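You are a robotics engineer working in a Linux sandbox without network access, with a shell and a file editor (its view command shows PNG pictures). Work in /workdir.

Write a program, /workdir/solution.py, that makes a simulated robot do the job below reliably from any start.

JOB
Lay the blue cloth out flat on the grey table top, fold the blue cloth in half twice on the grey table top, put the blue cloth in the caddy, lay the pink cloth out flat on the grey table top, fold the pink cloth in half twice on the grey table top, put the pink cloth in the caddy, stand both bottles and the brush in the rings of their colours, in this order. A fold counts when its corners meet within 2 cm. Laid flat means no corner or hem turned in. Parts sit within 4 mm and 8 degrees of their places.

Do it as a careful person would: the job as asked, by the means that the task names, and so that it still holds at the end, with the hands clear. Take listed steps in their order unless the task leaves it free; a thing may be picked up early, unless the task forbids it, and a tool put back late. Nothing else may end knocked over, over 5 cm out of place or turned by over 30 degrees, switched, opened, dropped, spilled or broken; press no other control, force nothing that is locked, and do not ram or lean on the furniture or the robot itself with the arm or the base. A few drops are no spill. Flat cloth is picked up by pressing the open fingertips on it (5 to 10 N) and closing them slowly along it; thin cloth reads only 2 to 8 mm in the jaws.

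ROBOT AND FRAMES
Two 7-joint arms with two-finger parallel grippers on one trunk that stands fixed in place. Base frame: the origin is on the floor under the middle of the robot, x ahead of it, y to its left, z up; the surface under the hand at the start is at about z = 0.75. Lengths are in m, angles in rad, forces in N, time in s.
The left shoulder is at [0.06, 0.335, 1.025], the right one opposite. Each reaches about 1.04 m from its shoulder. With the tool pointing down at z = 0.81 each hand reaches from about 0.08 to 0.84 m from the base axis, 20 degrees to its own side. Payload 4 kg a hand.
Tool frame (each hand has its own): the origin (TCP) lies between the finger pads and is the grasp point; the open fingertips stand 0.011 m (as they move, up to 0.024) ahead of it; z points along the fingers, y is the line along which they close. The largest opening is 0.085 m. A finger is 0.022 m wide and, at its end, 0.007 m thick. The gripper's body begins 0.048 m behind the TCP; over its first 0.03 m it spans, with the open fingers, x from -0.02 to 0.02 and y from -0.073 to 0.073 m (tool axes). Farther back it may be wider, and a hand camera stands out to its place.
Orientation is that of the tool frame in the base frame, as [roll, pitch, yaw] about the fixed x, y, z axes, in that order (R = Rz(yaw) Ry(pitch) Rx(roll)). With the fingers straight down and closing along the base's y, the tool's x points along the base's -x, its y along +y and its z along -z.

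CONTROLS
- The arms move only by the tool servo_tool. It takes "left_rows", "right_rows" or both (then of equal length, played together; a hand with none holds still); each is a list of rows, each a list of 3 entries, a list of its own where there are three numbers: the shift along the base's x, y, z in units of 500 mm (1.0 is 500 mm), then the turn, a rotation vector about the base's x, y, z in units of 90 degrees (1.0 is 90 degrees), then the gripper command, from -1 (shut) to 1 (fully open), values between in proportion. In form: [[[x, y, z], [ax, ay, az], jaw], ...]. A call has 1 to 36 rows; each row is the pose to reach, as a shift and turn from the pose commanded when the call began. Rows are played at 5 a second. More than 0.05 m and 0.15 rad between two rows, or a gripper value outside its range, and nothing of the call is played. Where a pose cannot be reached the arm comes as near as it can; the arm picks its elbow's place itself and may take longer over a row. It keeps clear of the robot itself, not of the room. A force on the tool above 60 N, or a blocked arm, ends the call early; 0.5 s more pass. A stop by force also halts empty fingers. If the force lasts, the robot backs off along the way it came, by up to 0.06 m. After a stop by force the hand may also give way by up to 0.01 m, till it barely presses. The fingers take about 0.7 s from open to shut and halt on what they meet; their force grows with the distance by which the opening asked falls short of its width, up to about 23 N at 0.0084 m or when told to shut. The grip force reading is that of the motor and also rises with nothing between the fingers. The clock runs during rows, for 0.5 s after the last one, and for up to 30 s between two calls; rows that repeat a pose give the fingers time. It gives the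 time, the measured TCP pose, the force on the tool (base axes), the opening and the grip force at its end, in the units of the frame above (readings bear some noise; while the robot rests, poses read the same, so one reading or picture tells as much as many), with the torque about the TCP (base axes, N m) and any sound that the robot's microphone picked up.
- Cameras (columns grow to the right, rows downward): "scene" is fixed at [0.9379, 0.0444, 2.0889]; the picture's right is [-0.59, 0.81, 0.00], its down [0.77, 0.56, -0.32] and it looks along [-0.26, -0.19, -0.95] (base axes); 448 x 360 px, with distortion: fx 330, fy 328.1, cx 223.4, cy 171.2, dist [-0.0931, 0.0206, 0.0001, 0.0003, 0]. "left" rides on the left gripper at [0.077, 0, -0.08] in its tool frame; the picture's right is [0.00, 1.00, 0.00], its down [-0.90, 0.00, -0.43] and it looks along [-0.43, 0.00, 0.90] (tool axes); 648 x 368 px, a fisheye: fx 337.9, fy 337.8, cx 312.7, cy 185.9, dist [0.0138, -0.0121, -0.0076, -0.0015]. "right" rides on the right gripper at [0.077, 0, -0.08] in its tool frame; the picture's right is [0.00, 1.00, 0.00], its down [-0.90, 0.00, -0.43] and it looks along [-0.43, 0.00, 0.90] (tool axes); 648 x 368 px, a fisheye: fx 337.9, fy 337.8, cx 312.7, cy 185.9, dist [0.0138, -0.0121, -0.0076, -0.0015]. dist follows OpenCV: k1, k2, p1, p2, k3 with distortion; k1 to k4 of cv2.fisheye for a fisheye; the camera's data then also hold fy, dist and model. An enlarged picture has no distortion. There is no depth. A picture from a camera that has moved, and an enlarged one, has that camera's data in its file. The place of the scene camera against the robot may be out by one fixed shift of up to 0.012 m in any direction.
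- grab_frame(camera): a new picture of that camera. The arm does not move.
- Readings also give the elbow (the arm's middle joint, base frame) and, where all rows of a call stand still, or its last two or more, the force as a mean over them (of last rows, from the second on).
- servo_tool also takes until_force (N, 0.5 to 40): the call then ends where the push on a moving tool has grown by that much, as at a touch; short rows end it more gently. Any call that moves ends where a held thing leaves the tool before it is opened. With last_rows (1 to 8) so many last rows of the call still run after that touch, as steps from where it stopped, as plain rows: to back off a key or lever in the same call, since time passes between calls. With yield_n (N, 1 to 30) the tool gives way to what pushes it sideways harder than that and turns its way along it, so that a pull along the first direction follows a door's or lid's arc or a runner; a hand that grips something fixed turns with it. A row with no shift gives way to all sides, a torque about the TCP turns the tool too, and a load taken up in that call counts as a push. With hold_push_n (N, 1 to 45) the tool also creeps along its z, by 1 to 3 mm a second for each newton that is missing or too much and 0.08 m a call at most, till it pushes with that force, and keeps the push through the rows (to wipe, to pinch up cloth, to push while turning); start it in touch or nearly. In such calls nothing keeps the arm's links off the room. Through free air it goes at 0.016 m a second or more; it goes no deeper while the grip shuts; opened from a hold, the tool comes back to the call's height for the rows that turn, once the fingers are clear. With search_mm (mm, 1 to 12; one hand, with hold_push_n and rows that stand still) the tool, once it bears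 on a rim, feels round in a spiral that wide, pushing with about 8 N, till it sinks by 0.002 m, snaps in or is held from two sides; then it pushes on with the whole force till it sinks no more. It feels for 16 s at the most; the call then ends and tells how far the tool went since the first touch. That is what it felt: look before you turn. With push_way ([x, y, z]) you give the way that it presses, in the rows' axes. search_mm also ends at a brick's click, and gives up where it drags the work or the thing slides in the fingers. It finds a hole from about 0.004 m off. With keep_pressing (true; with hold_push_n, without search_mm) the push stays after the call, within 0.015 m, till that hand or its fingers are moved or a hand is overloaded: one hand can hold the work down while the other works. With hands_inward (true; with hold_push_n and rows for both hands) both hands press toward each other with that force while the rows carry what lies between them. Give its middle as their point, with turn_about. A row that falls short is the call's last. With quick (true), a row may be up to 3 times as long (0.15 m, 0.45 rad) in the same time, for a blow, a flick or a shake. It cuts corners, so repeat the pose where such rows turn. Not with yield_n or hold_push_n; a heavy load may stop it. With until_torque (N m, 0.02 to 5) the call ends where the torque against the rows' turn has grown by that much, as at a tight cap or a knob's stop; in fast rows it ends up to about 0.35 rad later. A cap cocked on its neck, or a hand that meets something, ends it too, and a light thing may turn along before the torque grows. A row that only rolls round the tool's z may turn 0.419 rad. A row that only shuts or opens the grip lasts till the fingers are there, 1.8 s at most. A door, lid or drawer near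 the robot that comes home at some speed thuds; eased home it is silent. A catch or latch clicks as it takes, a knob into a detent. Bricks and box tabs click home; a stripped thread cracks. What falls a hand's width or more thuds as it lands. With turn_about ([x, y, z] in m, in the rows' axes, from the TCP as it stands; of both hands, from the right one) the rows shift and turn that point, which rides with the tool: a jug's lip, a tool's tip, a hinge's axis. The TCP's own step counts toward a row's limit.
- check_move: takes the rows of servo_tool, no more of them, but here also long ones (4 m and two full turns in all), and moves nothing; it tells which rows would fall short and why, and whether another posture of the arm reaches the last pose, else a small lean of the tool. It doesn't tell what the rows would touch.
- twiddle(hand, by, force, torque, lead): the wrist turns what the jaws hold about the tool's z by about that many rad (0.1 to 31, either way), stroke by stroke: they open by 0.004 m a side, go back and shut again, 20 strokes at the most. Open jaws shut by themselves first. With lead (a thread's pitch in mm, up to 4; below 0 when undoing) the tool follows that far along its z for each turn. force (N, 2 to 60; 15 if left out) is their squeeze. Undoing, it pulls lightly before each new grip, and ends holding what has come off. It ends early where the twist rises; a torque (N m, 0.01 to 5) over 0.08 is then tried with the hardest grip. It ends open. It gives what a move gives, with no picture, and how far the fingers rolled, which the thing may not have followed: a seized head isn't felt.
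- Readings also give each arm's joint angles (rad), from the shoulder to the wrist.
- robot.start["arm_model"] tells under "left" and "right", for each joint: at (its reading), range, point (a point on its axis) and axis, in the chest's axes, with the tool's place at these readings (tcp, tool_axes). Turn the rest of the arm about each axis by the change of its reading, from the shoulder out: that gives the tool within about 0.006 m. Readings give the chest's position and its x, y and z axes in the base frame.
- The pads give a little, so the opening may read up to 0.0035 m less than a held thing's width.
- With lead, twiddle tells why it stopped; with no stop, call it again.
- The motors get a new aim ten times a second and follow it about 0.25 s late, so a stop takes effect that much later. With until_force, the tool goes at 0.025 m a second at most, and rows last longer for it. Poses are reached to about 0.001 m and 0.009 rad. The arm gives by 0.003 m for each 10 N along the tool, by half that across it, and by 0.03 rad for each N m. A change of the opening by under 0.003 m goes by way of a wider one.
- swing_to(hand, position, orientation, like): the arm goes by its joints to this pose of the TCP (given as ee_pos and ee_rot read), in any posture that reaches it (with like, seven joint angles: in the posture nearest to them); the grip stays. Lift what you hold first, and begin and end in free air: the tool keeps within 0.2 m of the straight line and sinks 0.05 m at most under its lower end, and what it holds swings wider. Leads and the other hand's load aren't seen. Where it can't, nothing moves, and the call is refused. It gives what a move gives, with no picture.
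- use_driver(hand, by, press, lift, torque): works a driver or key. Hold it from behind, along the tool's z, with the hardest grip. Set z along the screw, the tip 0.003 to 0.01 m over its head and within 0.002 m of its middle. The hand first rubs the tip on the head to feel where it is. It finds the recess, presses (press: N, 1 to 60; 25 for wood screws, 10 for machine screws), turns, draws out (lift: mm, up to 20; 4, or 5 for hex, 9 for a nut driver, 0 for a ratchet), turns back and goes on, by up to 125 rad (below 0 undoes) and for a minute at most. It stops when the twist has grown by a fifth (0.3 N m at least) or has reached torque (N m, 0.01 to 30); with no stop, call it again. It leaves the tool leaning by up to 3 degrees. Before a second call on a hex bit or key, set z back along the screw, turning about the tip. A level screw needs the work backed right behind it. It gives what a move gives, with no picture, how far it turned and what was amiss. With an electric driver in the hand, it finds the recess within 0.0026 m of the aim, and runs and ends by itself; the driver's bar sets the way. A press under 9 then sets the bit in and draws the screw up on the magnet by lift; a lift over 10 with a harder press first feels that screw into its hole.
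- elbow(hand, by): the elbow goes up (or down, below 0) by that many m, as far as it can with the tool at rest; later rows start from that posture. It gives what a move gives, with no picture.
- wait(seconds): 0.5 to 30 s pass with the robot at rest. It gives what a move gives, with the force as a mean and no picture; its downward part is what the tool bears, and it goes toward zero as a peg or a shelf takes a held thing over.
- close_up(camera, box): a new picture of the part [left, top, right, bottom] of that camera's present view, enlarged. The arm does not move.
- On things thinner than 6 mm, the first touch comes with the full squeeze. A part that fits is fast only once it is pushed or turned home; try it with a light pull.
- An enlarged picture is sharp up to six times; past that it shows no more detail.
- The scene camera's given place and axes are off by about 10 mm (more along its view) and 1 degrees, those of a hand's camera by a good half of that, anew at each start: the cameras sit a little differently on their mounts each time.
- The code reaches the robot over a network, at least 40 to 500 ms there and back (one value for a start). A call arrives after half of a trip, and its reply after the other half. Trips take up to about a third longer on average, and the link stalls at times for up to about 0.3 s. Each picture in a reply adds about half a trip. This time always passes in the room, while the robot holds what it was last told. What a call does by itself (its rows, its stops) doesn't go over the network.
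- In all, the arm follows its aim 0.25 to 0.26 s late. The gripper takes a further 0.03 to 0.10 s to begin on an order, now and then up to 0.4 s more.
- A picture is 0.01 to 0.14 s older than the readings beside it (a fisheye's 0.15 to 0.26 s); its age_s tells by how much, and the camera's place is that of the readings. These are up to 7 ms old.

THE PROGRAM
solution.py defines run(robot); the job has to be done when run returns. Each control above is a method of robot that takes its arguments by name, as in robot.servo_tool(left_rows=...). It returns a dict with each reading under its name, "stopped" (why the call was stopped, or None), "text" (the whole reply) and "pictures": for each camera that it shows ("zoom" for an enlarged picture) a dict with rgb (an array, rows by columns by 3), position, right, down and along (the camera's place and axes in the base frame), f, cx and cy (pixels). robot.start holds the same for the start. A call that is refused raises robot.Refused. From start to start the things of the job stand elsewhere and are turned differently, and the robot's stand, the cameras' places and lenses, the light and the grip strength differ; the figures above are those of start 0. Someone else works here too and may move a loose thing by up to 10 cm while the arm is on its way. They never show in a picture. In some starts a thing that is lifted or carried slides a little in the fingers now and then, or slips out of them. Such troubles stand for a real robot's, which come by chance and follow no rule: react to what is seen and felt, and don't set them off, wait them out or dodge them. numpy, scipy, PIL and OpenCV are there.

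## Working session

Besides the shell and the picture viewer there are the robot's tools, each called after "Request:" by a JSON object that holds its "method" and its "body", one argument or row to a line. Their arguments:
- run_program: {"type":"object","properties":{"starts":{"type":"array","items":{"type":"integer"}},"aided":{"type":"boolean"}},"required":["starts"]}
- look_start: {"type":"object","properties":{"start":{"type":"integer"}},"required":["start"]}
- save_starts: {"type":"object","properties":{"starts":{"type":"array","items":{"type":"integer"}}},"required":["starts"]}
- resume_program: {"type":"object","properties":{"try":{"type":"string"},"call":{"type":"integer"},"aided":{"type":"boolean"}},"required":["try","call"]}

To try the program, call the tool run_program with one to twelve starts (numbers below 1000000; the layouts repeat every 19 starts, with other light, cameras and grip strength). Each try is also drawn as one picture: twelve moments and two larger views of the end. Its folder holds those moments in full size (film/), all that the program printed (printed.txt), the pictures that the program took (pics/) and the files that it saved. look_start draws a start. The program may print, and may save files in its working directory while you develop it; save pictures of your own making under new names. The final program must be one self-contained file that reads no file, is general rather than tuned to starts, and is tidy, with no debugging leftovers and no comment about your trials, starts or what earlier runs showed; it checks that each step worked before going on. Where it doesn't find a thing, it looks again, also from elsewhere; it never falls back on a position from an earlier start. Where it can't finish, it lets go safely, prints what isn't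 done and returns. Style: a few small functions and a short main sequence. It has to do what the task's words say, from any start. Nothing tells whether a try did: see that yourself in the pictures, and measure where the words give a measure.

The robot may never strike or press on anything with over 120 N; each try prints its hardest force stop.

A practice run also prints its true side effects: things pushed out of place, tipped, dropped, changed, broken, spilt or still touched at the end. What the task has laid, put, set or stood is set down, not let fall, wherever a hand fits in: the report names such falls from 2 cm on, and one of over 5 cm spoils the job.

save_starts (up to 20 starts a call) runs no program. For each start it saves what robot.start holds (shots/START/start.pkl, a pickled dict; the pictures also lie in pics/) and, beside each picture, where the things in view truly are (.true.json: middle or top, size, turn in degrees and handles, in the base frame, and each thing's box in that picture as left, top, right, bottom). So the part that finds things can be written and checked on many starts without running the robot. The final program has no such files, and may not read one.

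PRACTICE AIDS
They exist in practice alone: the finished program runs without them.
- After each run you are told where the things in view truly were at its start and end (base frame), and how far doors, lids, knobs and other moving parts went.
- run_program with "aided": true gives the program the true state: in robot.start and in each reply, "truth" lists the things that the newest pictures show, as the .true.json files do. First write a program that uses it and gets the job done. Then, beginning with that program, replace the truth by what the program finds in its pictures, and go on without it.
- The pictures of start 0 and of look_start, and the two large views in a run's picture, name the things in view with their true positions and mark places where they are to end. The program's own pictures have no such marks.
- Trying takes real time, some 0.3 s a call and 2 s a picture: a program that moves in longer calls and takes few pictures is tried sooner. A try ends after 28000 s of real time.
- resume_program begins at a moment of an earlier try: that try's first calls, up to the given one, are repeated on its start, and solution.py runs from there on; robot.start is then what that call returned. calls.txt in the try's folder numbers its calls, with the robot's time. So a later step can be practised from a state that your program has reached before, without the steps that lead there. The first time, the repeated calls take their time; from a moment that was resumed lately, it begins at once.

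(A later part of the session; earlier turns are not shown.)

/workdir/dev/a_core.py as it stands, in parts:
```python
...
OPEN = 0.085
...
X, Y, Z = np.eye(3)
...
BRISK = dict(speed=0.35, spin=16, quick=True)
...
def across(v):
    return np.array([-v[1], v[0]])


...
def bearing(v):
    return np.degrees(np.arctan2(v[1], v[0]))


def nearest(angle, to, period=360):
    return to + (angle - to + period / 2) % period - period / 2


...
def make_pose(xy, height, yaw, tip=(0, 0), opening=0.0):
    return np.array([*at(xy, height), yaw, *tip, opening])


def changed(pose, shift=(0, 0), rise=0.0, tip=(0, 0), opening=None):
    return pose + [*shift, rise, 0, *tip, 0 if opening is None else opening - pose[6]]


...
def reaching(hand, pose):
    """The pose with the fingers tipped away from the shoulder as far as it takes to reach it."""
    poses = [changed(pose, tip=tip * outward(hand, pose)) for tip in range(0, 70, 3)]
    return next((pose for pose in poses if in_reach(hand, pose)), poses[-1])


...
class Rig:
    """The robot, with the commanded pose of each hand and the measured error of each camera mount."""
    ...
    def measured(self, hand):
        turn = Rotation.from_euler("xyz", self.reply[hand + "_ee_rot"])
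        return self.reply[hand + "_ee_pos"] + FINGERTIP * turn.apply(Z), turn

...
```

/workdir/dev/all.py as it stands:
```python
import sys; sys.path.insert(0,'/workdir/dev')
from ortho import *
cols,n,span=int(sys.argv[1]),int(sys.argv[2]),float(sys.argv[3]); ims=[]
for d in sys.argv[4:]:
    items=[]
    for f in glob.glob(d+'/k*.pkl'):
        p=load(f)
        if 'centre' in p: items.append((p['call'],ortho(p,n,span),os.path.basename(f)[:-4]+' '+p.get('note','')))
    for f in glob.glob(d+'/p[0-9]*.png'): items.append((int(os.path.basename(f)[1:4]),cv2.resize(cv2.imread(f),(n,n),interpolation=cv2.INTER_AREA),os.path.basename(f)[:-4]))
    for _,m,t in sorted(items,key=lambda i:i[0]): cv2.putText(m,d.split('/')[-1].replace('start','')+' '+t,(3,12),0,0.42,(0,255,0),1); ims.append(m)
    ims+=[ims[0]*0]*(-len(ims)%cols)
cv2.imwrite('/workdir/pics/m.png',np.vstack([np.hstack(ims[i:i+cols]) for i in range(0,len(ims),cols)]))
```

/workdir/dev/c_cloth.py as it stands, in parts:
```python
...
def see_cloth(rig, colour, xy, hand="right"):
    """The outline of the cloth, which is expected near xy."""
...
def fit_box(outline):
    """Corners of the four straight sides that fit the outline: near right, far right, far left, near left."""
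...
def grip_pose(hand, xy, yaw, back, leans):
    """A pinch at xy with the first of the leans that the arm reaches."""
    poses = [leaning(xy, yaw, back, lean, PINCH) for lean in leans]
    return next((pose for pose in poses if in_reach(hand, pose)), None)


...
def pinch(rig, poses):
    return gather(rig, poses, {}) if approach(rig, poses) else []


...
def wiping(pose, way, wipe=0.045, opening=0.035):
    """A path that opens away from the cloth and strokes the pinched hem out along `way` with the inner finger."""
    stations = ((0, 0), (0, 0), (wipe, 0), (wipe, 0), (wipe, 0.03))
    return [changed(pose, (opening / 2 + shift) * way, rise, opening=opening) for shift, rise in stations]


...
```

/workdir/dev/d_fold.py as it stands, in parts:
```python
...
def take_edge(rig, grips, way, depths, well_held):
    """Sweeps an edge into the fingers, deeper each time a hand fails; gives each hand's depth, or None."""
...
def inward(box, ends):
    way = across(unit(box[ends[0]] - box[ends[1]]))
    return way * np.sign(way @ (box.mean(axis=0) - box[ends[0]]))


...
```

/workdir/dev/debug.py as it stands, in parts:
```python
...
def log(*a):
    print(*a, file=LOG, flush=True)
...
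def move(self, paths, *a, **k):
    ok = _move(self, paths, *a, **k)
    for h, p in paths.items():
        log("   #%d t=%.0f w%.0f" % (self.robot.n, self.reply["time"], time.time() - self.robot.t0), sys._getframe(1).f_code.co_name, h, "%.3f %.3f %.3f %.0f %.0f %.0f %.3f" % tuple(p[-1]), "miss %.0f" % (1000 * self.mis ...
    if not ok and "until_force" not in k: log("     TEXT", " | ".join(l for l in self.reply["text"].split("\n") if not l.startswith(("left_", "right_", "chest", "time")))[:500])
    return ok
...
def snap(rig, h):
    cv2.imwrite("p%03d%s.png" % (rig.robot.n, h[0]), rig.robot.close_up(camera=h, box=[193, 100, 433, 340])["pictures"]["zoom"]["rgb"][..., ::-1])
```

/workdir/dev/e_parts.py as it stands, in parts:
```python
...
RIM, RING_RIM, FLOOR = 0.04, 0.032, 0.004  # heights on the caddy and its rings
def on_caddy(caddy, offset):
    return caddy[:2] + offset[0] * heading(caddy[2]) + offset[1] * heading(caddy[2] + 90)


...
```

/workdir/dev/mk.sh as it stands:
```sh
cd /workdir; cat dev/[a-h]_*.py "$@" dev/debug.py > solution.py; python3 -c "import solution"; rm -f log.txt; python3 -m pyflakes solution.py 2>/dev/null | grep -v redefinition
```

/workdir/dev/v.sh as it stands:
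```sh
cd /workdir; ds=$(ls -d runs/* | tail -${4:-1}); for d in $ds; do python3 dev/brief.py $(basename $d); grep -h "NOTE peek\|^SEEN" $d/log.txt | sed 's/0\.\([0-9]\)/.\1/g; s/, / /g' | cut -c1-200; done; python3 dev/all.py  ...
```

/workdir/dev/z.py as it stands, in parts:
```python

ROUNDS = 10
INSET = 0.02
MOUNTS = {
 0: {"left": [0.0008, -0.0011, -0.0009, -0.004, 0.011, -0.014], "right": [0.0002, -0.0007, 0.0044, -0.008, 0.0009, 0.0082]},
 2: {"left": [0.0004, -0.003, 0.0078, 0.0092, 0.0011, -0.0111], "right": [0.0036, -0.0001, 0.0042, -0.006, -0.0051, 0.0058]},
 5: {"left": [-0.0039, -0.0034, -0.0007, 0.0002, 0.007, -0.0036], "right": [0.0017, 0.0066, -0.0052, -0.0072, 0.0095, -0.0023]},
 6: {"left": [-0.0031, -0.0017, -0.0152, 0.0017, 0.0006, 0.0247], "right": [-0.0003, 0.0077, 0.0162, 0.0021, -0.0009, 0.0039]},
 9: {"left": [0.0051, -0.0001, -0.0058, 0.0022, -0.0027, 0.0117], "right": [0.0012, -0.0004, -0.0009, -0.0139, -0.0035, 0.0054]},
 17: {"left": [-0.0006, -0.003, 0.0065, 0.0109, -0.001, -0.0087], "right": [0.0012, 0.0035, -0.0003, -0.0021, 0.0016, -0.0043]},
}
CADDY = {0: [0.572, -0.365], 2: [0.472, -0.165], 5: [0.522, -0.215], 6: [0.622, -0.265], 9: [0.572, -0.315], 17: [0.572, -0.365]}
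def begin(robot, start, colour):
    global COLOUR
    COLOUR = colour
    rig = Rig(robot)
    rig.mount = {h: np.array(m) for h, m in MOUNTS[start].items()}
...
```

```bash
cd /workdir; for f in d_mid e5 e6 e7 e8 e9; do echo "#### $f"; cat dev/old/$f.py | head -60; done; for n in 024 026 027 028; do echo "### $n"; sed -n '/^def run(robot)/,/practice only/p' runs/${n}_start2/solution.py | head -40; done
```

```text
#### d_mid


# ---------------------------------------------------------------- folding

def line_poses(ends, opening=PINCH):
    """Pinches at both ends of a line that close across it, with the hands and leans that stretch the arms least."""
    plans, wide = [], norm(ends[0] - ends[1]) > 0.2
    for order, leans in itertools.product((1, -1), itertools.product(range(0, 33, 4), repeat=2)):
        spots, poses = dict(zip(HANDS, ends[::order])), {}
        for hand, lean in zip(HANDS, leans):
            back = unit(spots[hand] - spots[OTHER[hand]])
            poses[hand] = leaning(spots[hand], nearest(bearing(-back), 140 * SIDE[hand]), back, lean, opening)
        if (spots["left"][1] > spots["right"][1]) if wide else sum(leans) >= 20:
            plans.append((max(0.69, *(stretch(*item) for item in poses.items())) + 1e-6 * np.dot(leans, leans), poses))
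    return min(plans, key=lambda plan: plan[0])[1]


def lay_over(rig, poses, way, end, clear):
    """Lifts the pinched line till both halves hang, then lays them down along `way`, the line shifted by `end`."""
    hang = CLOTH / 2 - PINCH / 2
    stations = ((0, 0.07, 0), (end - 0.18, hang + 0.035, 0), (end - 0.18, hang + 0.035, 0), (end - 0.11, hang - 0.015, 0.5),
                (end - 0.03, 0.025, 1), (end, clear + 0.003, 1))
    rig.move({h: [reaching(h, changed(pose, along * way, height, -slant * SLANT * way)) for along, height, slant in stations[:3]]
              for h, pose in poses.items()}, speed=0.12)
    peek(rig)
    rig.move({h: [reaching(h, changed(pose, along * way, height, -slant * SLANT * way)) for along, height, slant in stations[3:]]
              for h, pose in poses.items()}, speed=0.12)
    let_go(rig, {h: changed(pose, end * way, clear) for h, pose in poses.items()}, way, 0.035)


def halve(rig, ends, way, end, force, clear):
    poses = line_poses(ends)
    held = pinch(rig, poses, force)
    lay_over(rig, {h: changed(pose, opening=0) for h, pose in poses.items()}, way, end, clear)
#### e5

def run(robot):
    rig = Rig(robot)
    W = np.array([0.55, 0.04])
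    fr, fl = np.array([0.655, -0.06]), np.array([0.655, 0.197])
    u, v = X[:2], Y[:2]
    rig.move({"right": [[0.48, -0.1, 0.95, 0, 15, 0, 0.045]], "left": [[0.64, 0.1, 0.95, 180, -15, 0, 0.045]]}, **FAST)
    g = {"left": (fr - 0.018 * u, 180, 0), "right": (fr - 0.112 * u, 0, 20)}
    gather(rig, g, v)
    snap(rig, HANDS)
    fold(rig, g, {"left": fl - 0.018 * u - 0.038 * v, "right": fl - 0.112 * u - 0.038 * v}, v)
    rig.move({"right": [rig.changed("right", [-0.05, -0.2, 0.15])], "left": [rig.changed("left", [0, 0.05, 0.15])]}, **FAST)
    c = look(rig, W, "blue cloth")
#### e6

def trial(rig, specs, force):
    """specs: hand -> edge point, way, yaw, outer start, inner start, meeting point, tilt"""
    def pose(g, s, z):
        e, way, yaw, a, b, m, tilt = g
        a, b = a + s * (m - a), b + s * (m - b)
        return [*at(e + way * ((a + b) / 2 - 0.022 * np.sin(np.radians(tilt))), z + (b - a) / 2 * abs(np.sin(np.radians(tilt)))), yaw, *(tilt * way), b - a]
    rig.move({h: [pose(g, 0, z) for z in (0.10, 0.04)] for h, g in specs.items()}, **FAST)
    rig.move({h: [pose(g, 0, 0.024)] for h, g in specs.items()}, speed=0.05)
    rig.move({h: [rig.pose[h]] * 2 for h, g in specs.items()}, hold_push_n=force)
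    rig.move({h: [np.array(pose(g, s, 0)) - pose(g, 0, 0) + rig.pose[h] for s in [*np.linspace(0, 1, 11), 1]] for h, g in specs.items()}, hold_push_n=force)
    print("pinched", [rig.width(h) for h in specs], end=" ")
    for h in specs:
        rig.picture(h, [200, 150, 426, 368])
    print(truth(KEPT[-1]["truth"], "blue cloth")["own_corners"])
    rig.move({h: [rig.changed(h, [*(0.02 * g[1]), 0], height=0.07)] for h, g in specs.items()})
    print([rig.width(h) for h in specs])
    for h in specs:
        rig.picture(h, [200, 150, 426, 368])
    print(truth(KEPT[-1]["truth"], "blue cloth")["own_corners"])

def run(robot):
    rig = Rig(robot)
    fr, fl = np.array([0.632, -0.06]), np.array([0.625, 0.197])
    u, v = X[:2], Y[:2]
    trial(rig, {"left": (fl, -v, 180, *L), "right": (fr, v, -180, *R)}, F)
#### e7

ROUNDS = 6
def run(robot):
    rig = Rig(robot)
    caddy = np.array(truth("caddy", robot.start["truth"])["top"][:2])
    place = np.array([max(0.53, caddy[0] - 0.04), caddy[1] + 0.29])
    fetch(rig, "pink", place + [0.03, -0.13], place + [0.03, 0.13])
    calibrate(rig, "right", middle(see_cloth(rig, "pink", place)))
    try:
        flatten(rig, "pink", place)
        print("flat")
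    except Unfinished as e:
        print(e)
#### e8

ROUNDS = 6
LEANS = {"left": 0, "right": 20}
def run(robot):
    rig = Rig(robot)
    rig.mount["right"] = np.array([0.0032, -0.0002, 0.0051, -0.0059, -0.0042, 0.0057])
    caddy = np.array([0.472, -0.165]); colour = "pink"
    place = np.array([max(0.53, caddy[0] - 0.04), caddy[1] + 0.29]); rig.between = place[1]
    o = see_cloth(rig, colour, place)
    nr, fr, fl, nl = fit_box(o)
    pinch(rig, best_pair(o, np.array([nr, nl]), lambda: 0))
    spread(rig, place)
    o = see_cloth(rig, colour, place)
    nr, fr, fl, nl = fit_box(o)
    fold(rig, dict(left=nl, right=nr), dict(left=fl, right=fr), dict(left=270, right=-270), 0.03, 8, 0.008, 0.0)
    o = see_cloth(rig, colour, place + [0.065, 0])
    nr, fr, fl, nl = fit_box(o)
    fold(rig, dict(left=fr, right=nr), dict(left=fl, right=nl), dict(left=180, right=0), 0.04, 12, 0.011, 0.0)
    o = see_cloth(rig, colour, place + [0.065, 0.065])
    nr, fr, fl, nl = fit_box(o)
    take_edge(rig, dict(right=(nr + fr) / 2), dict(right=-180), unit(nl + fl - nr - fr), 0.035, 12)
    rig.move({"right": [changed(rig.pose["right"], [0, 0.06, ], 0.08), changed(rig.pose["right"], [0, 0.06], 0.16), make_pose(caddy + [0.15, 0], 0.21, -270)]}, speed=0.15)
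    rig.picture("right"); print(truth("pink cloth"))
    rig.move({"right": [make_pose(caddy + [0.15, 0], 0.14, -270), make_pose(caddy + [0.07, 0], 0.05, -270), make_pose(caddy + [0.055, 0], 0.04, -270)]}, speed=0.12)
    let_go(rig, ["right"], -X[:2], 0.04, 0.004, 0.03)
    o = see_cloth(rig, colour, caddy + [0.08, 0])
#### e9

ROUNDS = 6
def tell(rig, s):
    rig.picture("scene"); t = truth("pink cloth"); print(s, t and (t["own_corners"], t["lies_open"], t["top_z"]))
def run(robot):
    rig = Rig(robot)
    rig.mount["right"] = np.array([0.0032, -0.0002, 0.0051, -0.0059, -0.0042, 0.0057])
    caddy = np.array([0.472, -0.165]); colour = "pink"
    place = np.array([max(0.53, caddy[0] - 0.04), caddy[1] + 0.29]); rig.between = place[1]
    o = see_cloth(rig, colour, place)
    nr, fr, fl, nl = fit_box(o)
    tell(rig, "start")
    for inset, force, n in ((0.012, 3, 1), (0.012, 20, 10), (0.08, 5, 1)):
        P = dict(left=make_pose(nl + [0.004, -inset], TOUCH + 0.03, 270, (0, -10)), right=make_pose(nr + [0.004, inset], TOUCH + 0.03, -270, (0, 10)))
        travel(rig, P, 0.1)
        rig.move({h: [changed(p, rise=-0.027)] for h, p in P.items()}, speed=0.05)
        rig.move({h: [rig.pose[h]] * (n + 2) for h in P}, hold_push_n=force)
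        print(rig.reply["left_ee_pos"], rig.reply["right_ee_pos"], rig.reply["left_wrist_force"], rig.reply["right_wrist_force"])
        tell(rig, "pressed")
        rig.picture("left")
        rig.move({h: [p] for h, p in P.items()}, speed=0.1)
        tell(rig, "lifted")
        o = see_cloth(rig, colour, place)
### 024
def run(robot):
    rig, caddy, place, colour = begin(robot, 2, "blue")
    nr, fr, fl, nl = fit_box(see_cloth(rig, colour, place + [0.065, 0]))
    c = (nr + fl) / 2; u = unit(fl - fr); v = unit(nl - fl)
    for xy, o in ((c - [0.12, 0], 0.0), (c - [0.12, 0], 0.033), (c - [0.12, 0], 0.06), (c, 0.0), (c, 0.033)): press(rig, "left", xy, 180, o, 10)
    sweep(rig, "left", fl + 0.02 * v, -u, 0.022, 5)
    sweep(rig, "right", fr + 0.02 * v, u, 0.022, 8)


# ---- practice only
def run(robot):
    try: _run(Spy(robot))
    except Exception:
        import traceback; log("NOTE CRASH", traceback.format_exc().split("\n")[-2]); log(traceback.format_exc())
def peek(rig):
    rig.picture("scene")
    log("NOTE peek #%d" % rig.robot.n, [(t.get("own_corners")) for t in KEPT[-1]["truth"] or [] if t["name"] == COLOUR + " cloth"], [np.round(rig.measured(h)[0], 3).tolist() for h in HANDS])
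    for h in (): cv2.imwrite("p%03d%s.png" % (rig.robot.n, h[0]), rig.robot.close_up(camera=h, box=[193, 128, 433, 368])["pictures"]["zoom"]["rgb"][..., ::-1])
def snap(rig, h):
    cv2.imwrite("p%03d%s.png" % (rig.robot.n, h[0]), rig.robot.close_up(camera=h, box=[193, 100, 433, 340])["pictures"]["zoom"]["rgb"][..., ::-1])
### 026
def run(robot):
    rig, caddy, place, colour = begin(robot, 2, "blue")
    fold2(rig, colour, fit_box(see_cloth(rig, colour, place + [0.065, 0])))
    see_cloth(rig, colour, place + [0.065, -0.065])


# ---- practice only
def run(robot):
    try: _run(Spy(robot))
    except Exception:
        import traceback; log("NOTE CRASH", traceback.format_exc().split("\n")[-2]); log(traceback.format_exc())
def peek(rig):
    rig.picture("scene")
    log("NOTE peek #%d" % rig.robot.n, [(t.get("own_corners")) for t in KEPT[-1]["truth"] or [] if t["name"] == COLOUR + " cloth"], [np.round(rig.measured(h)[0], 3).tolist() for h in HANDS])
    for h in (): cv2.imwrite("p%03d%s.png" % (rig.robot.n, h[0]), rig.robot.close_up(camera=h, box=[193, 128, 433, 368])["pictures"]["zoom"]["rgb"][..., ::-1])
def snap(rig, h):
    cv2.imwrite("p%03d%s.png" % (rig.robot.n, h[0]), rig.robot.close_up(camera=h, box=[193, 100, 433, 340])["pictures"]["zoom"]["rgb"][..., ::-1])
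### 027
def run(robot):
    rig, caddy, place, colour = begin(robot, 2, "blue")
    nr, fr, fl, nl = fit_box(see_cloth(rig, colour, place + [0.065, 0]))
    way = unit(fr + nr - fl - nl); out = across(way)
    clampR = leaning(nl + FLAP * way + 0.04 * out, nearest(bearing(out), 0), -out, 28)
    clampL = leaning(fl + FLAP * way - 0.022 * out, nearest(bearing(-out), 180), out, 4)
    travel(rig, {"left": changed(clampL, -0.016 * way, 0.05, opening=0.033), "right": changed(clampR, -0.016 * way, 0.03, opening=0.033)})
    solo(rig, "right", clampR, way)
    rig.move({"right": [changed(clampR, 0.01 * way + 0.008 * out, 0.04)]}, speed=0.07); snap(rig, "left"); peek(rig)
    solo(rig, "left", clampL, way)
    rig.move({"left": [changed(clampL, rise=0.005)], "right": [changed(clampR, rise=0.005)]}, speed=0.05); let_go(rig, HANDS, -way, 0.03, 0.024)
    nr, fr, fl, nl = fit_box(see_cloth(rig, colour, place + [0.065, 0]))
    way = -way
    c = leaning(fr + FLAP * way - 0.02 * out, nearest(bearing(-out), -180), out, -4)
    travel(rig, {"right": changed(c, rise=0.04)})
    solo(rig, "right", changed(c, 0.014 * way), way, FLAP + 0.014)
    rig.move({"right": [changed(c, 0.014 * way, rise=0.006)]}, speed=0.05); let_go(rig, ["right"], -way, 0.035, 0.035)
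    nr, fr, fl, nl = fit_box(see_cloth(rig, colour, place + [0.065, 0]))
    c = leaning(fr + FLAP * way - 0.02 * out, nearest(bearing(-out), -180), out, -4)
    travel(rig, {"right": changed(c, rise=0.04)})
    solo(rig, "right", c, way)


# ---- practice only
def run(robot):
    try: _run(Spy(robot))
    except Exception:
        import traceback; log("NOTE CRASH", traceback.format_exc().split("\n")[-2]); log(traceback.format_exc())
def peek(rig):
    rig.picture("scene")
    log("NOTE peek #%d" % rig.robot.n, [(t.get("own_corners")) for t in KEPT[-1]["truth"] or [] if t["name"] == COLOUR + " cloth"], [np.round(rig.measured(h)[0], 3).tolist() for h in HANDS])
    for h in (): cv2.imwrite("p%03d%s.png" % (rig.robot.n, h[0]), rig.robot.close_up(camera=h, box=[193, 128, 433, 368])["pictures"]["zoom"]["rgb"][..., ::-1])
def snap(rig, h):
    cv2.imwrite("p%03d%s.png" % (rig.robot.n, h[0]), rig.robot.close_up(camera=h, box=[193, 100, 433, 340])["pictures"]["zoom"]["rgb"][..., ::-1])
### 028
def run(robot):
    rig, caddy, place, colour = begin(robot, 2, "blue") if robot.start["time"] < 300 else begin(robot, 17, "pink")
    fold2(rig, colour, fit_box(see_cloth(rig, colour, place + [0.065, 0])), [2, 3])


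# ---- practice only
def run(robot):
    try: _run(Spy(robot))
    except Exception:
        import traceback; log("NOTE CRASH", traceback.format_exc().split("\n")[-2]); log(traceback.format_exc())
def peek(rig):
    rig.picture("scene")
    log("NOTE peek #%d" % rig.robot.n, [(t.get("own_corners")) for t in KEPT[-1]["truth"] or [] if t["name"] == COLOUR + " cloth"], [np.round(rig.measured(h)[0], 3).tolist() for h in HANDS])
    for h in (): cv2.imwrite("p%03d%s.png" % (rig.robot.n, h[0]), rig.robot.close_up(camera=h, box=[193, 128, 433, 368])["pictures"]["zoom"]["rgb"][..., ::-1])
def snap(rig, h):
    cv2.imwrite("p%03d%s.png" % (rig.robot.n, h[0]), rig.robot.close_up(camera=h, box=[193, 100, 433, 340])["pictures"]["zoom"]["rgb"][..., ::-1])
```

```bash
cd /workdir; grep -h "NOTE\|^SEEN" runs/024_start2/log.txt | cut -c1-220; cat runs/024_start2/printed.txt | head; for n in 014 015 016 017 018 022 023 025 026; do echo "### $n"; grep -h "^SEEN\|WIDTHS" runs/${n}*/log.txt | sed 's/0\.\([0-9]\)/.\1/g; s/, / /g' | cut -c1-190; done; python3 dev/all.py 6 320 0.4 runs/014_start2 runs/016_start2 runs/017_start2 runs/024_start2
```

```text
SEEN k000 #3 t=167 blue cover 0.51 [[128, 261, 133, 265], [2, 3, 1, 2], 5] [[0.658, 0.04, 0.757], [0.624, 0.299, 0.752], [0.638, 0.299, 0.751], [0.648, 0.036, 0.752]] 0.51 0.764
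NOTE tilt 5
NOTE behind left 970
NOTE peek #30 [[[0.658, 0.04, 0.757], [0.621, 0.273, 0.77], [0.636, 0.293, 0.751], [0.648, 0.036, 0.752]]] [[0.619, 0.272, 0.769], [0.518, -0.165, 1.01]]
NOTE tilt 8
NOTE behind right 497
NOTE peek #39 [[[0.651, 0.058, 0.763], [0.624, 0.289, 0.761], [0.637, 0.294, 0.751], [0.647, 0.049, 0.752]]] [[0.521, 0.365, 1.01], [0.628, 0.06, 0.768]]
press [0.46  0.162] 0.0 tip -0.3 [-1.9, 1.3, 9.1] [0.02, 0.15, 0.02] [3.141, -0.005, 0.0]
press [0.46  0.162] 0.033 tip -0.8 [-1.6, 0.2, 9.7] [0.02, 0.1, -0.03] [-3.14, 0.0, 0.0]
press [0.46  0.162] 0.06 tip -5.4 [-2.5, 0.4, 11.4] [0.1, 0.12, 0.15] [3.14, -0.002, -0.002]
press [0.58  0.162] 0.0 tip 1.3 [-1.4, 0.5, 9.6] [0.03, 0.03, 0.03] [3.141, 0.002, 0.0]
press [0.58  0.162] 0.033 tip 0.5 [-2.4, -0.1, 9.9] [0.13, 0.1, -0.01] [3.14, -0.007, 0.0]
### 014
SEEN k000 #4 t=183 pink cover .98 [[258 250 254 267] [1 3 0 1] 8] [[.391 -.004 .762] [.643 .018 .751] [.633 .278 .751] [.387 .262 .765]] .93 .765
WIDTHS [.0018 .0019]
SEEN k002 #17 t=229 pink cover .49 [[134 268 117 262] [4 16 1 3] 13] [[.506 .003 .751] [.533 .02 .751] [.524 .276 .751] [.49 .267 .751]] .47 .77
WIDTHS [.0024 .0027]
SEEN k004 #29 t=257 pink cover .27 [[134 152 130 136] [11 15 2 9] 10] [[.501 .085 .754] [.53 .12 .751] [.524 .096 .757] [.486 .093 .761]] .26 .782
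### 015
SEEN k001 #7 t=104 pink cover .55 [[219 130 189 425] [90 5 15 44] 29] [[.361 .012 .751] [.459 .016 .751] [.483 .275 .757] [.544 .159 .752]] .54 .772
WIDTHS [.0306 .0306]
SEEN k004 #20 t=128 pink cover .55 [[224 131 185 426] [94 4 15 40] 30] [[.361 .012 .751] [.459 .016 .751] [.483 .275 .757] [.544 .159 .752]] .54 .772
### 016
SEEN k001 #7 t=104 pink cover .55 [[225 130 188 429] [95 5 15 42] 30] [[.359 .012 .751] [.456 .016 .751] [.484 .274 .757] [.544 .159 .752]] .53 .772
WIDTHS [.0019 .0019]
WIDTHS [.0019 .0023]
SEEN k006 #33 t=145 pink cover .33 [[211 117 123 187] [20 42 0 13] 32] [[.41 .178 .753] [.468 .082 .751] [.45 .176 .757] [.521 .081 .751]] .32 .782
### 017
SEEN k000 #3 t=293 pink cover .49 [[122 268 132 260] [2 1 9 1] 7] [[.462 .007 .76] [.468 .022 .765] [.46 .265 .769] [.457 .269 .76]] .47 .775
WIDTHS [.0025 .009]
WIDTHS [.0025 .0026]
SEEN k004 #26 t=330 pink cover .26 [[130 123 132 150] [4 4 2 8] 7] [[.472 .183 .751] [.485 .144 .751] [.469 .173 .772] [.474 .181 .76]] .25 .775
### 018
SEEN k000 #3 t=293 pink cover .49 [[122 268 132 260] [2 1 8 1] 7] [[.462 .007 .76] [.468 .022 .765] [.46 .265 .769] [.457 .269 .76]] .47 .775
WIDTHS [.0017 .0026]
SEEN k002 #16 t=316 pink cover .27 [[131 133 132 142] [1 1 2 5] 3] [[.455 .008 .752] [.46 .014 .753] [.46 .012 .753] [.549 .124 .779]] .26 .781
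### 022
SEEN k000 #3 t=407 pink cover .50 [[125 256 133 270] [5 1 6 4] 9] [[.672 .045 .752] [.668 .047 .753] [.644 -.202 .763] [.639 -.204 .751]] .48 .765
WIDTHS [.0021 .0054]
WIDTHS [.0021 .0028]
SEEN k002 #20 t=436 pink cover .25 [[131 143 127 127] [6 2 4 6] 5] [[.664 -.038 .755] [.66 -.062 .756] [.664 -.049 .751] [.656 -.037 .751]] .25 .778
WIDTHS [.0018]
SEEN k004 #32 t=457 pink cover .27 [[131 121 163 130] [3 8 7 11] 8] [[.417 -.317 .762] [.454 -.306 .758] [.432 -.303 .755] [.42 -.316 .759]] .26 .792
### 023
SEEN k000 #3 t=167 blue cover .51 [[128 261 133 265] [2 3 1 2] 5] [[.658 .04 .757] [.624 .299 .752] [.638 .299 .751] [.648 .036 .752]] .51 .764
WIDTHS [.0024 .003]
WIDTHS [.0029 .003]
SEEN k002 #20 t=201 blue cover .27 [[137 155 127 128] [1 17 4 2] 11] [[.662 .14 .753] [.643 .16 .75] [.651 .131 .751] [.644 .122 .751]] .26 .775
WIDTHS [.0027]
SEEN k004 #32 t=224 blue cover .27 [[132 142 152 124] [1 8 23 7] 19] [[.592 -.096 .756] [.61 -.127 .756] [.628 -.128 .756] [.626 -.14 .764]] .26 .784
### 025
SEEN k000 #3 t=167 blue cover .51 [[128 261 133 265] [2 3 1 2] 5] [[.658 .04 .757] [.624 .299 .752] [.638 .299 .751] [.648 .036 .752]] .51 .764
WIDTHS [.0028]
WIDTHS [.0025]
SEEN k003 #22 t=204 blue cover .48 [[130 250 126 266] [9 1 1 10] 9] [[.648 .043 .756] [.633 .298 .759] [.641 .301 .752] [.647 .043 .751]] .46 .769
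### 026
SEEN k000 #3 t=167 blue cover .51 [[128 261 133 265] [2 3 1 2] 5] [[.658 .04 .757] [.624 .299 .752] [.638 .299 .751] [.648 .036 .752]] .51 .764
WIDTHS [.0029 .0016]
SEEN k003 #20 t=192 blue cover .23 [[120 101 141 141] [8 6 6 4] 15] [[.653 .037 .757] [.612 .085 .771] [.636 .083 .773] [.644 .038 .751]] .22 .784
```

View /workdir/pics/m.png

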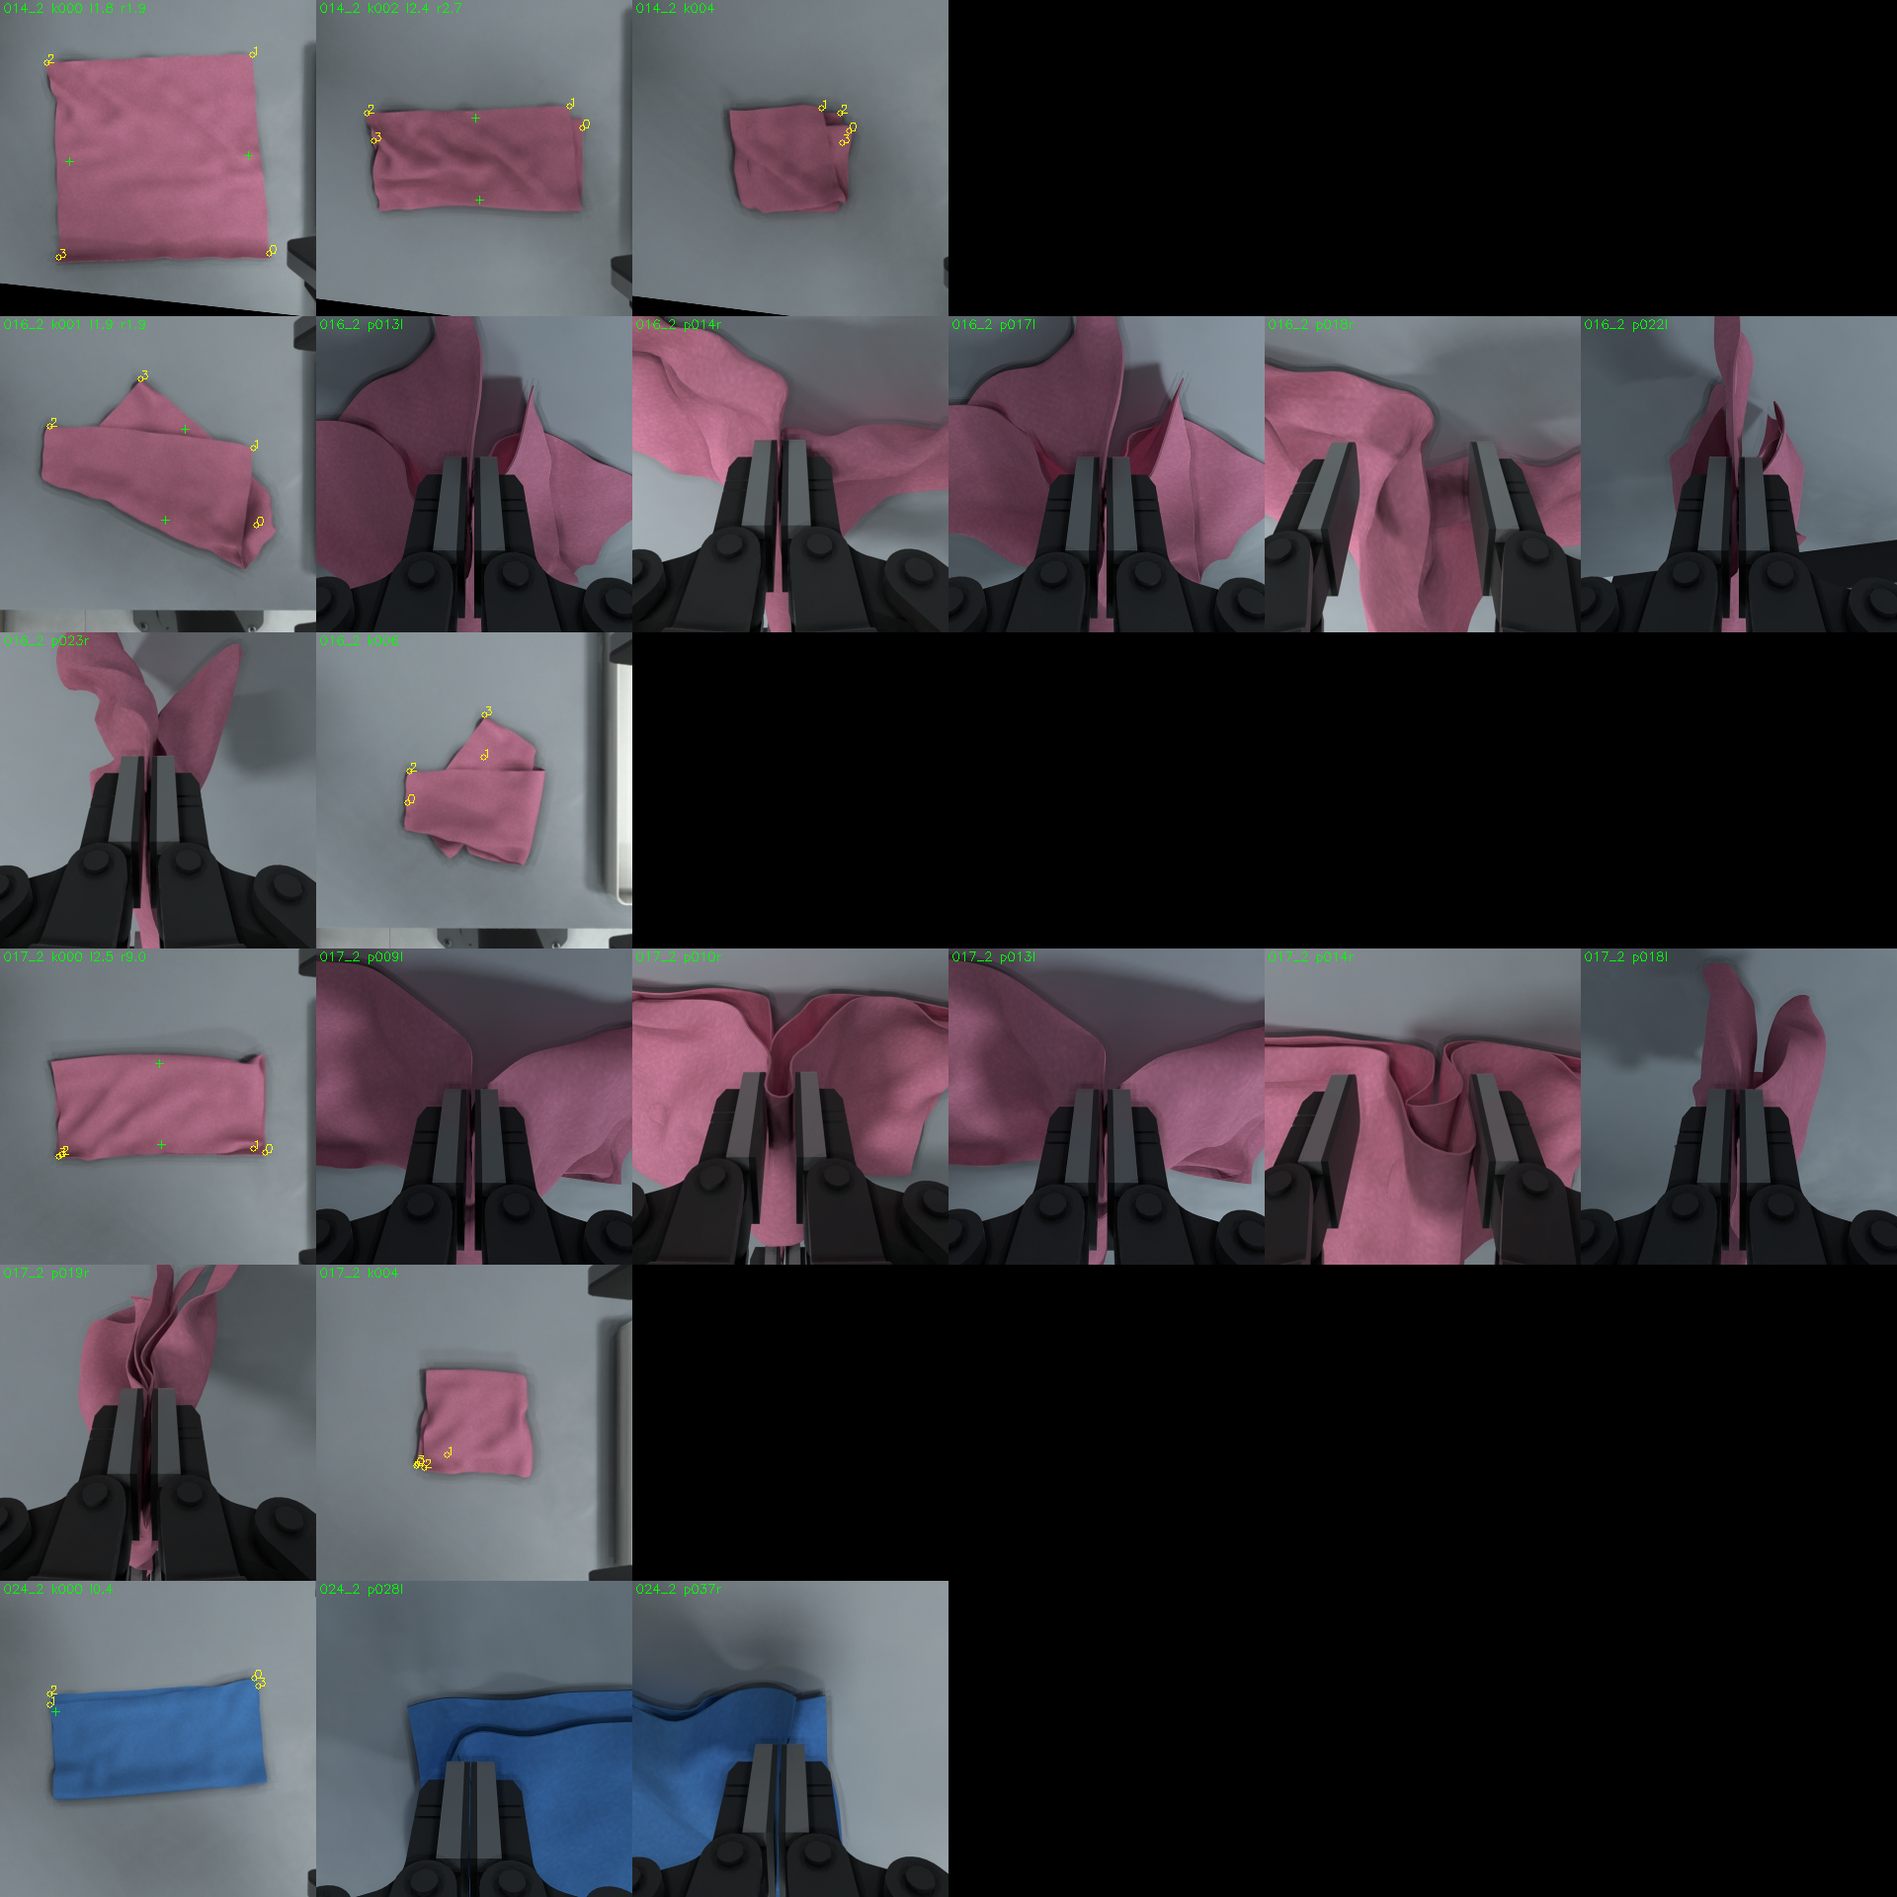

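```bash
cd /workdir; for d in runs/043*; do echo $d $(grep -h MOUNT $d/log.txt | tail -1) $(grep -h "^caddy_in" $d/log.txt | tail -1); done
cp dev/d_fold.py dev/old/d_fold_043.py; cp dev/c_cloth.py dev/old/c_cloth_043.py
python3 - <<'E'
import re,glob
M={};C={}
for d in glob.glob('/workdir/runs/043*'):
    s=int(d.split('start')[1]); L=open(d+'/log.txt').read()
    M[s]=eval(re.findall(r'MOUNT (.*)',L)[-1].replace('left','"left"').replace('right','"right"'))
    C[s]=eval(re.findall(r'caddy_in .*-> (.*)',L)[-1])
open('/workdir/dev/z.py','w').write(f'''
ROUNDS = 10
INSET = 0.02
RIPPLE, TILT = 0.1, 38
MOUNTS = {M}
CADDY = {C}
def begin(robot, start, colour="blue"):
    global COLOUR
    COLOUR = colour
    rig = Rig(robot)
    rig.mount = {{h: np.array(m) for h, m in MOUNTS[start].items()}}
    caddy = np.array(CADDY[start])
    place = np.array([max(0.52, caddy[0] - 0.06), caddy[1] + 0.3]); rig.between = place[1]
    return rig, caddy, place, colour
''')
E
grep -h "^SEEN" runs/043_start2/log.txt | tail -3 | cut -c1-200;  grep -h "^SEEN" runs/043_start16/log.txt | tail -4 | cut -c1-200; sed -n '105p;88p' runs/043_start16/calls.txt;  sed -n '120p;103p' runs/043_start2/calls.txt
```

```text
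runs/043_start11 MOUNT {left: [-0.0018, -0.0026, -0.0044, 0.0014, -0.0034, 0.0038], right: [-0.0031, -0.0031, 0.0031, -0.0082, 0.0048, 0.0028]} caddy_in (pic) -> [0.5226, -0.364, 0.237]
runs/043_start14 MOUNT {left: [0.0002, -0.0002, 0.0037, 0.0047, 0.0064, -0.0019], right: [-0.0042, -0.0012, 0.0008, -0.0048, 0.005, -0.0046]} caddy_in (pic) -> [0.5713, -0.2144, 0.8067]
runs/043_start16 MOUNT {left: [0.001, 0.0007, -0.0047, -0.009, 0.0004, 0.0024], right: [0.0033, -0.0067, -0.0078, 0.0034, -0.005, -0.0175]} caddy_in (pic) -> [0.6212, -0.1664, 0.8169]
runs/043_start2 MOUNT {left: [0.0015, -0.0032, 0.0071, 0.0079, -0.0051, 0.0023], right: [0.0035, 0.0004, 0.0045, -0.0041, -0.0042, 0.0024]} caddy_in (pic) -> [0.4718, -0.1649, 0.1758]
runs/043_start5 MOUNT {left: [-0.0033, -0.0028, -0.001, 0.0024, 0.0049, -0.0039], right: [0.0019, 0.0077, -0.0041, -0.0022, 0.0107, -0.0108]} caddy_in (pic) -> [0.5209, -0.2146, 0.4038]
runs/043_start9 MOUNT {left: [0.0056, 0.0004, -0.0068, 0.0039, -0.0059, 0.0197], right: [0.0003, 0.0002, -0.0003, -0.0114, 0.0015, -0.0073]} caddy_in (pic) -> [0.5719, -0.3145, 0.4717]
SEEN k023 #111 t=230 blue cover 1.01 [[259, 266, 265, 254], [4, 3, 3, 1], 4] [[0.379, 0.266, 0.755], [0.385, 0.013, 0.753], [0.641, 0.007, 0.763], [0.641, 0.272, 0.758]] 0.96 0.763
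SEEN k024 #120 t=252 blue cover 0.51 [[130, 269, 132, 261], [1, 3, 3, 1], 2] [[0.358, 0.269, 0.754], [0.39, 0.012, 0.752], [0.391, 0.01, 0.753], [0.363, 0.263, 0.763]] 0.51 0.763
SEEN k029 #140 t=284 blue cover 0.44 [[119, 263, 141, 213], [1, 27, 10, 2], 17] [[0.362, 0.238, 0.754], [0.48, 0.017, 0.755], [0.367, 0.025, 0.761], [0.368, 0.235, 0.763]] 0.44 0.787
SEEN k019 #88 t=169 blue cover 1.00 [[260, 260, 255, 265], [3, 1, 3, 7], 10] [[0.458, -0.011, 0.758], [0.714, -0.002, 0.763], [0.708, 0.261, 0.761], [0.457, 0.249, 0.764]] 0.97 0.764
SEEN k020 #96 t=187 blue cover 0.99 [[257, 261, 256, 260], [2, 0, 4, 7], 8] [[0.458, -0.012, 0.755], [0.711, -0.003, 0.763], [0.707, 0.261, 0.761], [0.456, 0.246, 0.764]] 0.95 0.764
SEEN k021 #105 t=207 blue cover 0.51 [[129, 268, 129, 266], [2, 1, 2, 4], 3] [[0.458, -0.012, 0.755], [0.459, -0.014, 0.755], [0.446, 0.247, 0.76], [0.453, 0.252, 0.759]] 0.51 0.765
SEEN k022 #109 t=217 blue cover 0.51 [[129, 267, 130, 266], [1, 1, 3, 4], 3] [[0.458, -0.012, 0.755], [0.459, -0.014, 0.755], [0.446, 0.247, 0.76], [0.453, 0.252, 0.759]] 0.51 0.765
88 168.8 s close_up
105 207.5 s close_up
103 210.4 s close_up
120 251.7 s close_up
```

```bash
cd /workdir; cat >> dev/debug.py <<'E'
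def watch(rig, xy, height=0.13):
    rig.move({"left": [reaching("left", make_pose(np.add(xy, (0, 0.2)), height, 270, (0, -45), OPEN))]}, **BRISK)
def side(rig):
    m = rig.robot.close_up(camera="left", box=[140, 0, 486, 346])["pictures"]["zoom"]["rgb"][::-1, ::-1, ::-1]
    cv2.imwrite("p%03ds.png" % rig.robot.n, m)
    log("NOTE peek #%d" % rig.robot.n, [(t.get("own_corners")) for t in rig.robot.last.get("truth") or [] if t["name"] == COLOUR + " cloth"], np.round(rig.measured("right")[0], 3).tolist())
E
cat > dev/y.py <<'E'


def draw_over(rig, edge, rim, floor, length, yaw=-90):
    """Draws the hanging cloth over an edge that faces the robot, and lays it down behind that."""
    stations = ((-0.04, rim + 0.14, -10), (-0.04, rim + 0.06, -20), (0.03, rim + 0.04, -20), (length - 0.03, floor + 0.025, 0), (length, floor + 0.012, 0))
    for x, height, tip in stations:
        rig.move({"right": [reaching("right", make_pose(edge + [x, 0], height, yaw, (tip, 0)))]}, speed=0.1)
        if WATCH: side(rig)
    rig.move({"right": wiping(rig.pose["right"], X[:2], 0.03, 0.024)}, speed=0.07)
    if WATCH: side(rig)


def second_fold(rig, box, edge):
    way = inward(box, (3, 0))
    pose = grip_pose("right", box.mean(axis=0), nearest(bearing(-way), -180), -way, range(0, 30, 3))
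    if not pinch(rig, {"right": pose}):
        return False
    if WATCH: watch(rig, edge + [0.06, 0]); side(rig)
    rig.move({"right": [reaching("right", changed(rig.pose["right"], rise=0.115))]}, speed=0.1)
    if WATCH: side(rig)
    draw_over(rig, edge, 0, 0, 0.2)


def stow(rig, box, caddy, length):
    way = inward(box, (1, 2))
    grip = grip_pose("right", box[1:3].mean(axis=0), nearest(bearing(way) + 90, -90), across(way), range(0, 40, 4))
    if not take_edge(rig, {"right": grip}, way, (0.028, 0.035), lambda hand: True):
        return False
    snap(rig, "right")
    rig.move({"right": [reaching("right", changed(rig.pose["right"], 0.06 * way, rise)) for rise in (0.08, 0.15)]}, speed=0.1)
    edge = on_caddy(caddy, (-0.175, 0))
    rig.move({"right": [make_pose(edge, 0.18, -90, (-10, 0))]}, speed=0.1)
    if WATCH: watch(rig, edge + [0.06, 0.02], 0.16)
    draw_over(rig, edge, RIM, FLOOR, length)
E
cat > dev/x.py <<'E'
WATCH = True
def run(robot):
    rig, caddy, place, colour = begin(robot, 16 if robot.start["time"] < 230 else 2)
    edge = np.array([caddy[0] - 0.222, place[1] - 0.05])
    second_fold(rig, fit_box(see_cloth(rig, colour, place - [0.065, 0])), edge)
    stow(rig, fit_box(see_cloth(rig, colour, edge + [0.14, 0])), caddy, 0.145)
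    see_cloth(rig, colour, on_caddy(caddy, (-0.08, 0)))
E
sh dev/mk.sh dev/z.py dev/y.py dev/x.py
```

```text
(no output)
```

Request:
{"method": "resume_program", "body": {
  "try": "043_start16",
  "call": 105,
  "aided": true
}}

```text
start 16: the program ran to its end; ended at 266 s after 49 calls; force stops 0; side effects: none; picture: runs/044_start16/film.png
truly, at the start (base frame, m): blue cloth middle [0.509, 0.434, 0.771], its own corners [[0.515, 0.445, 0.751], [0.514, 0.364, 0.754], [0.488, 0.458, 0.79], [0.587, 0.515, 0.751]], 27% lying open; grey table top top [0.8, 0.1, 0.75], turned 90.0 degrees; caddy top [0.622, -0.165, 0.754], turned -90.0 degrees; pink cloth middle [0.743, 0.467, 0.765], its own corners [[0.669, 0.495, 0.751], [0.732, 0.446, 0.751], [0.868, 0.435, 0.751], [0.806, 0.519, 0.753]], 26% lying open; spray bottle middle [0.497, -0.365, 0.81], turned -149.0 degrees; polish bottle middle [0.756, -0.383, 0.795], turned 154.0 degrees; dusting brush middle [0.596, -0.387, 0.798], turned 62.0 degrees; panel caddy middle [0.622, -0.188, 0.77], turned -90.0 degrees
truly, at the end (base frame, m): blue cloth middle [0.5, -0.127, 0.776], its own corners [[0.458, -0.041, 0.75], [0.471, -0.167, 0.756], [0.493, -0.196, 0.755], [0.401, -0.116, 0.751]], 31% lying open; grey table top top [0.8, 0.1, 0.75], turned 90.0 degrees; caddy top [0.622, -0.165, 0.754], turned -90.0 degrees; pink cloth middle [0.743, 0.467, 0.765], its own corners [[0.669, 0.495, 0.751], [0.732, 0.446, 0.751], [0.868, 0.435, 0.751], [0.806, 0.519, 0.753]], 26% lying open; spray bottle middle [0.497, -0.365, 0.81], turned -149.0 degrees; polish bottle middle [0.756, -0.383, 0.795], turned 154.0 degrees; dusting brush middle [0.596, -0.387, 0.798], turned 62.0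 degrees; panel caddy middle [0.622, -0.188, 0.77], turned -90.0 degrees
```

```bash
cd /workdir; sh dev/v.sh 6 330 0.3 1
```

```text
044_start16 
  blue t=210 #3:51{F1 2,9} w8.5 1#26:27 w1.8 2#49:33
SEEN k000 #3 t=210 blue cover .51 [[130 267 129 266] [2 1 2 4] 3] [[.458 -.012 .755] [.459 -.014 .755] [.446 .247 .76] [.453 .252 .759]] .51 .765
NOTE peek #9 [[[.458 .003 .755] [.46 .002 .755] [.445 .22 .759] [.459 .235 .761]]] [.518 .122 .772]
NOTE peek #11 [[[.497 .032 .755] [.462 .11 .763] [.461 .142 .779] [.494 .206 .762]]] [.517 .12 .887]
NOTE peek #13 [[[.463 .059 .759] [.368 .035 .769] [.35 .043 .775] [.402 .195 .75]]] [.358 .083 .888]
NOTE peek #15 [[[.449 .072 .759] [.363 .032 .692] [.359 .046 .697] [.335 .119 .613]]] [.36 .085 .811]
NOTE peek #17 [[[.448 .072 .756] [.38 .037 .687] [.371 .047 .696] [.348 .119 .627]]] [.43 .083 .791]
NOTE peek #19 [[[.508 .065 .752] [.469 .024 .751] [.471 .036 .752] [.387 .091 .734]]] [.57 .083 .777]
NOTE peek #21 [[[.531 .065 .751] [.492 .027 .751] [.495 .039 .752] [.404 .088 .751]]] [.599 .083 .762]
NOTE peek #23 [[[.548 .067 .751] [.51 .027 .751] [.52 .036 .753] [.423 .09 .751]]] [.642 .083 .792]
SEEN k001 #26 t=239 blue cover .27 [[205 154 268 165] [1 53 5 98] 23] [[.548 .067 .751] [.51 .027 .751] [.52 .036 .753] [.423 .09 .751]] .26 .789
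NOTE peek #36 [[[.49 -.043 .751] [.43 -.16 .807] [.427 -.198 .832] [.369 -.124 .708]]] [.407 -.168 .93]
NOTE peek #38 [[[.479 -.04 .751] [.425 -.162 .751] [.415 -.19 .751] [.399 -.095 .655]]] [.405 -.169 .849]
NOTE peek #40 [[[.476 -.028 .751] [.428 -.166 .752] [.431 -.189 .751] [.389 -.105 .661]]] [.475 -.169 .828]
NOTE peek #42 [[[.472 -.028 .751] [.448 -.17 .761] [.465 -.199 .755] [.38 -.12 .73]]] [.562 -.169 .781]
NOTE peek #44 [[[.458 -.041 .75] [.471 -.167 .757] [.489 -.197 .755] [.402 -.113 .751]]] [.592 -.169 .766]
NOTE peek #46 [[[.458 -.041 .75] [.471 -.167 .756] [.493 -.196 .755] [.401 -.116 .751]]] [.633 -.169 .796]
SEEN k002 #49 t=266 blue cover .33 [[142 164 309 137] [28 1 75 5] 22] [[.458 -.041 .75] [.471 -.167 .756] [.493 -.196 .755] [.401 -.116 .751]] .31 .818
```

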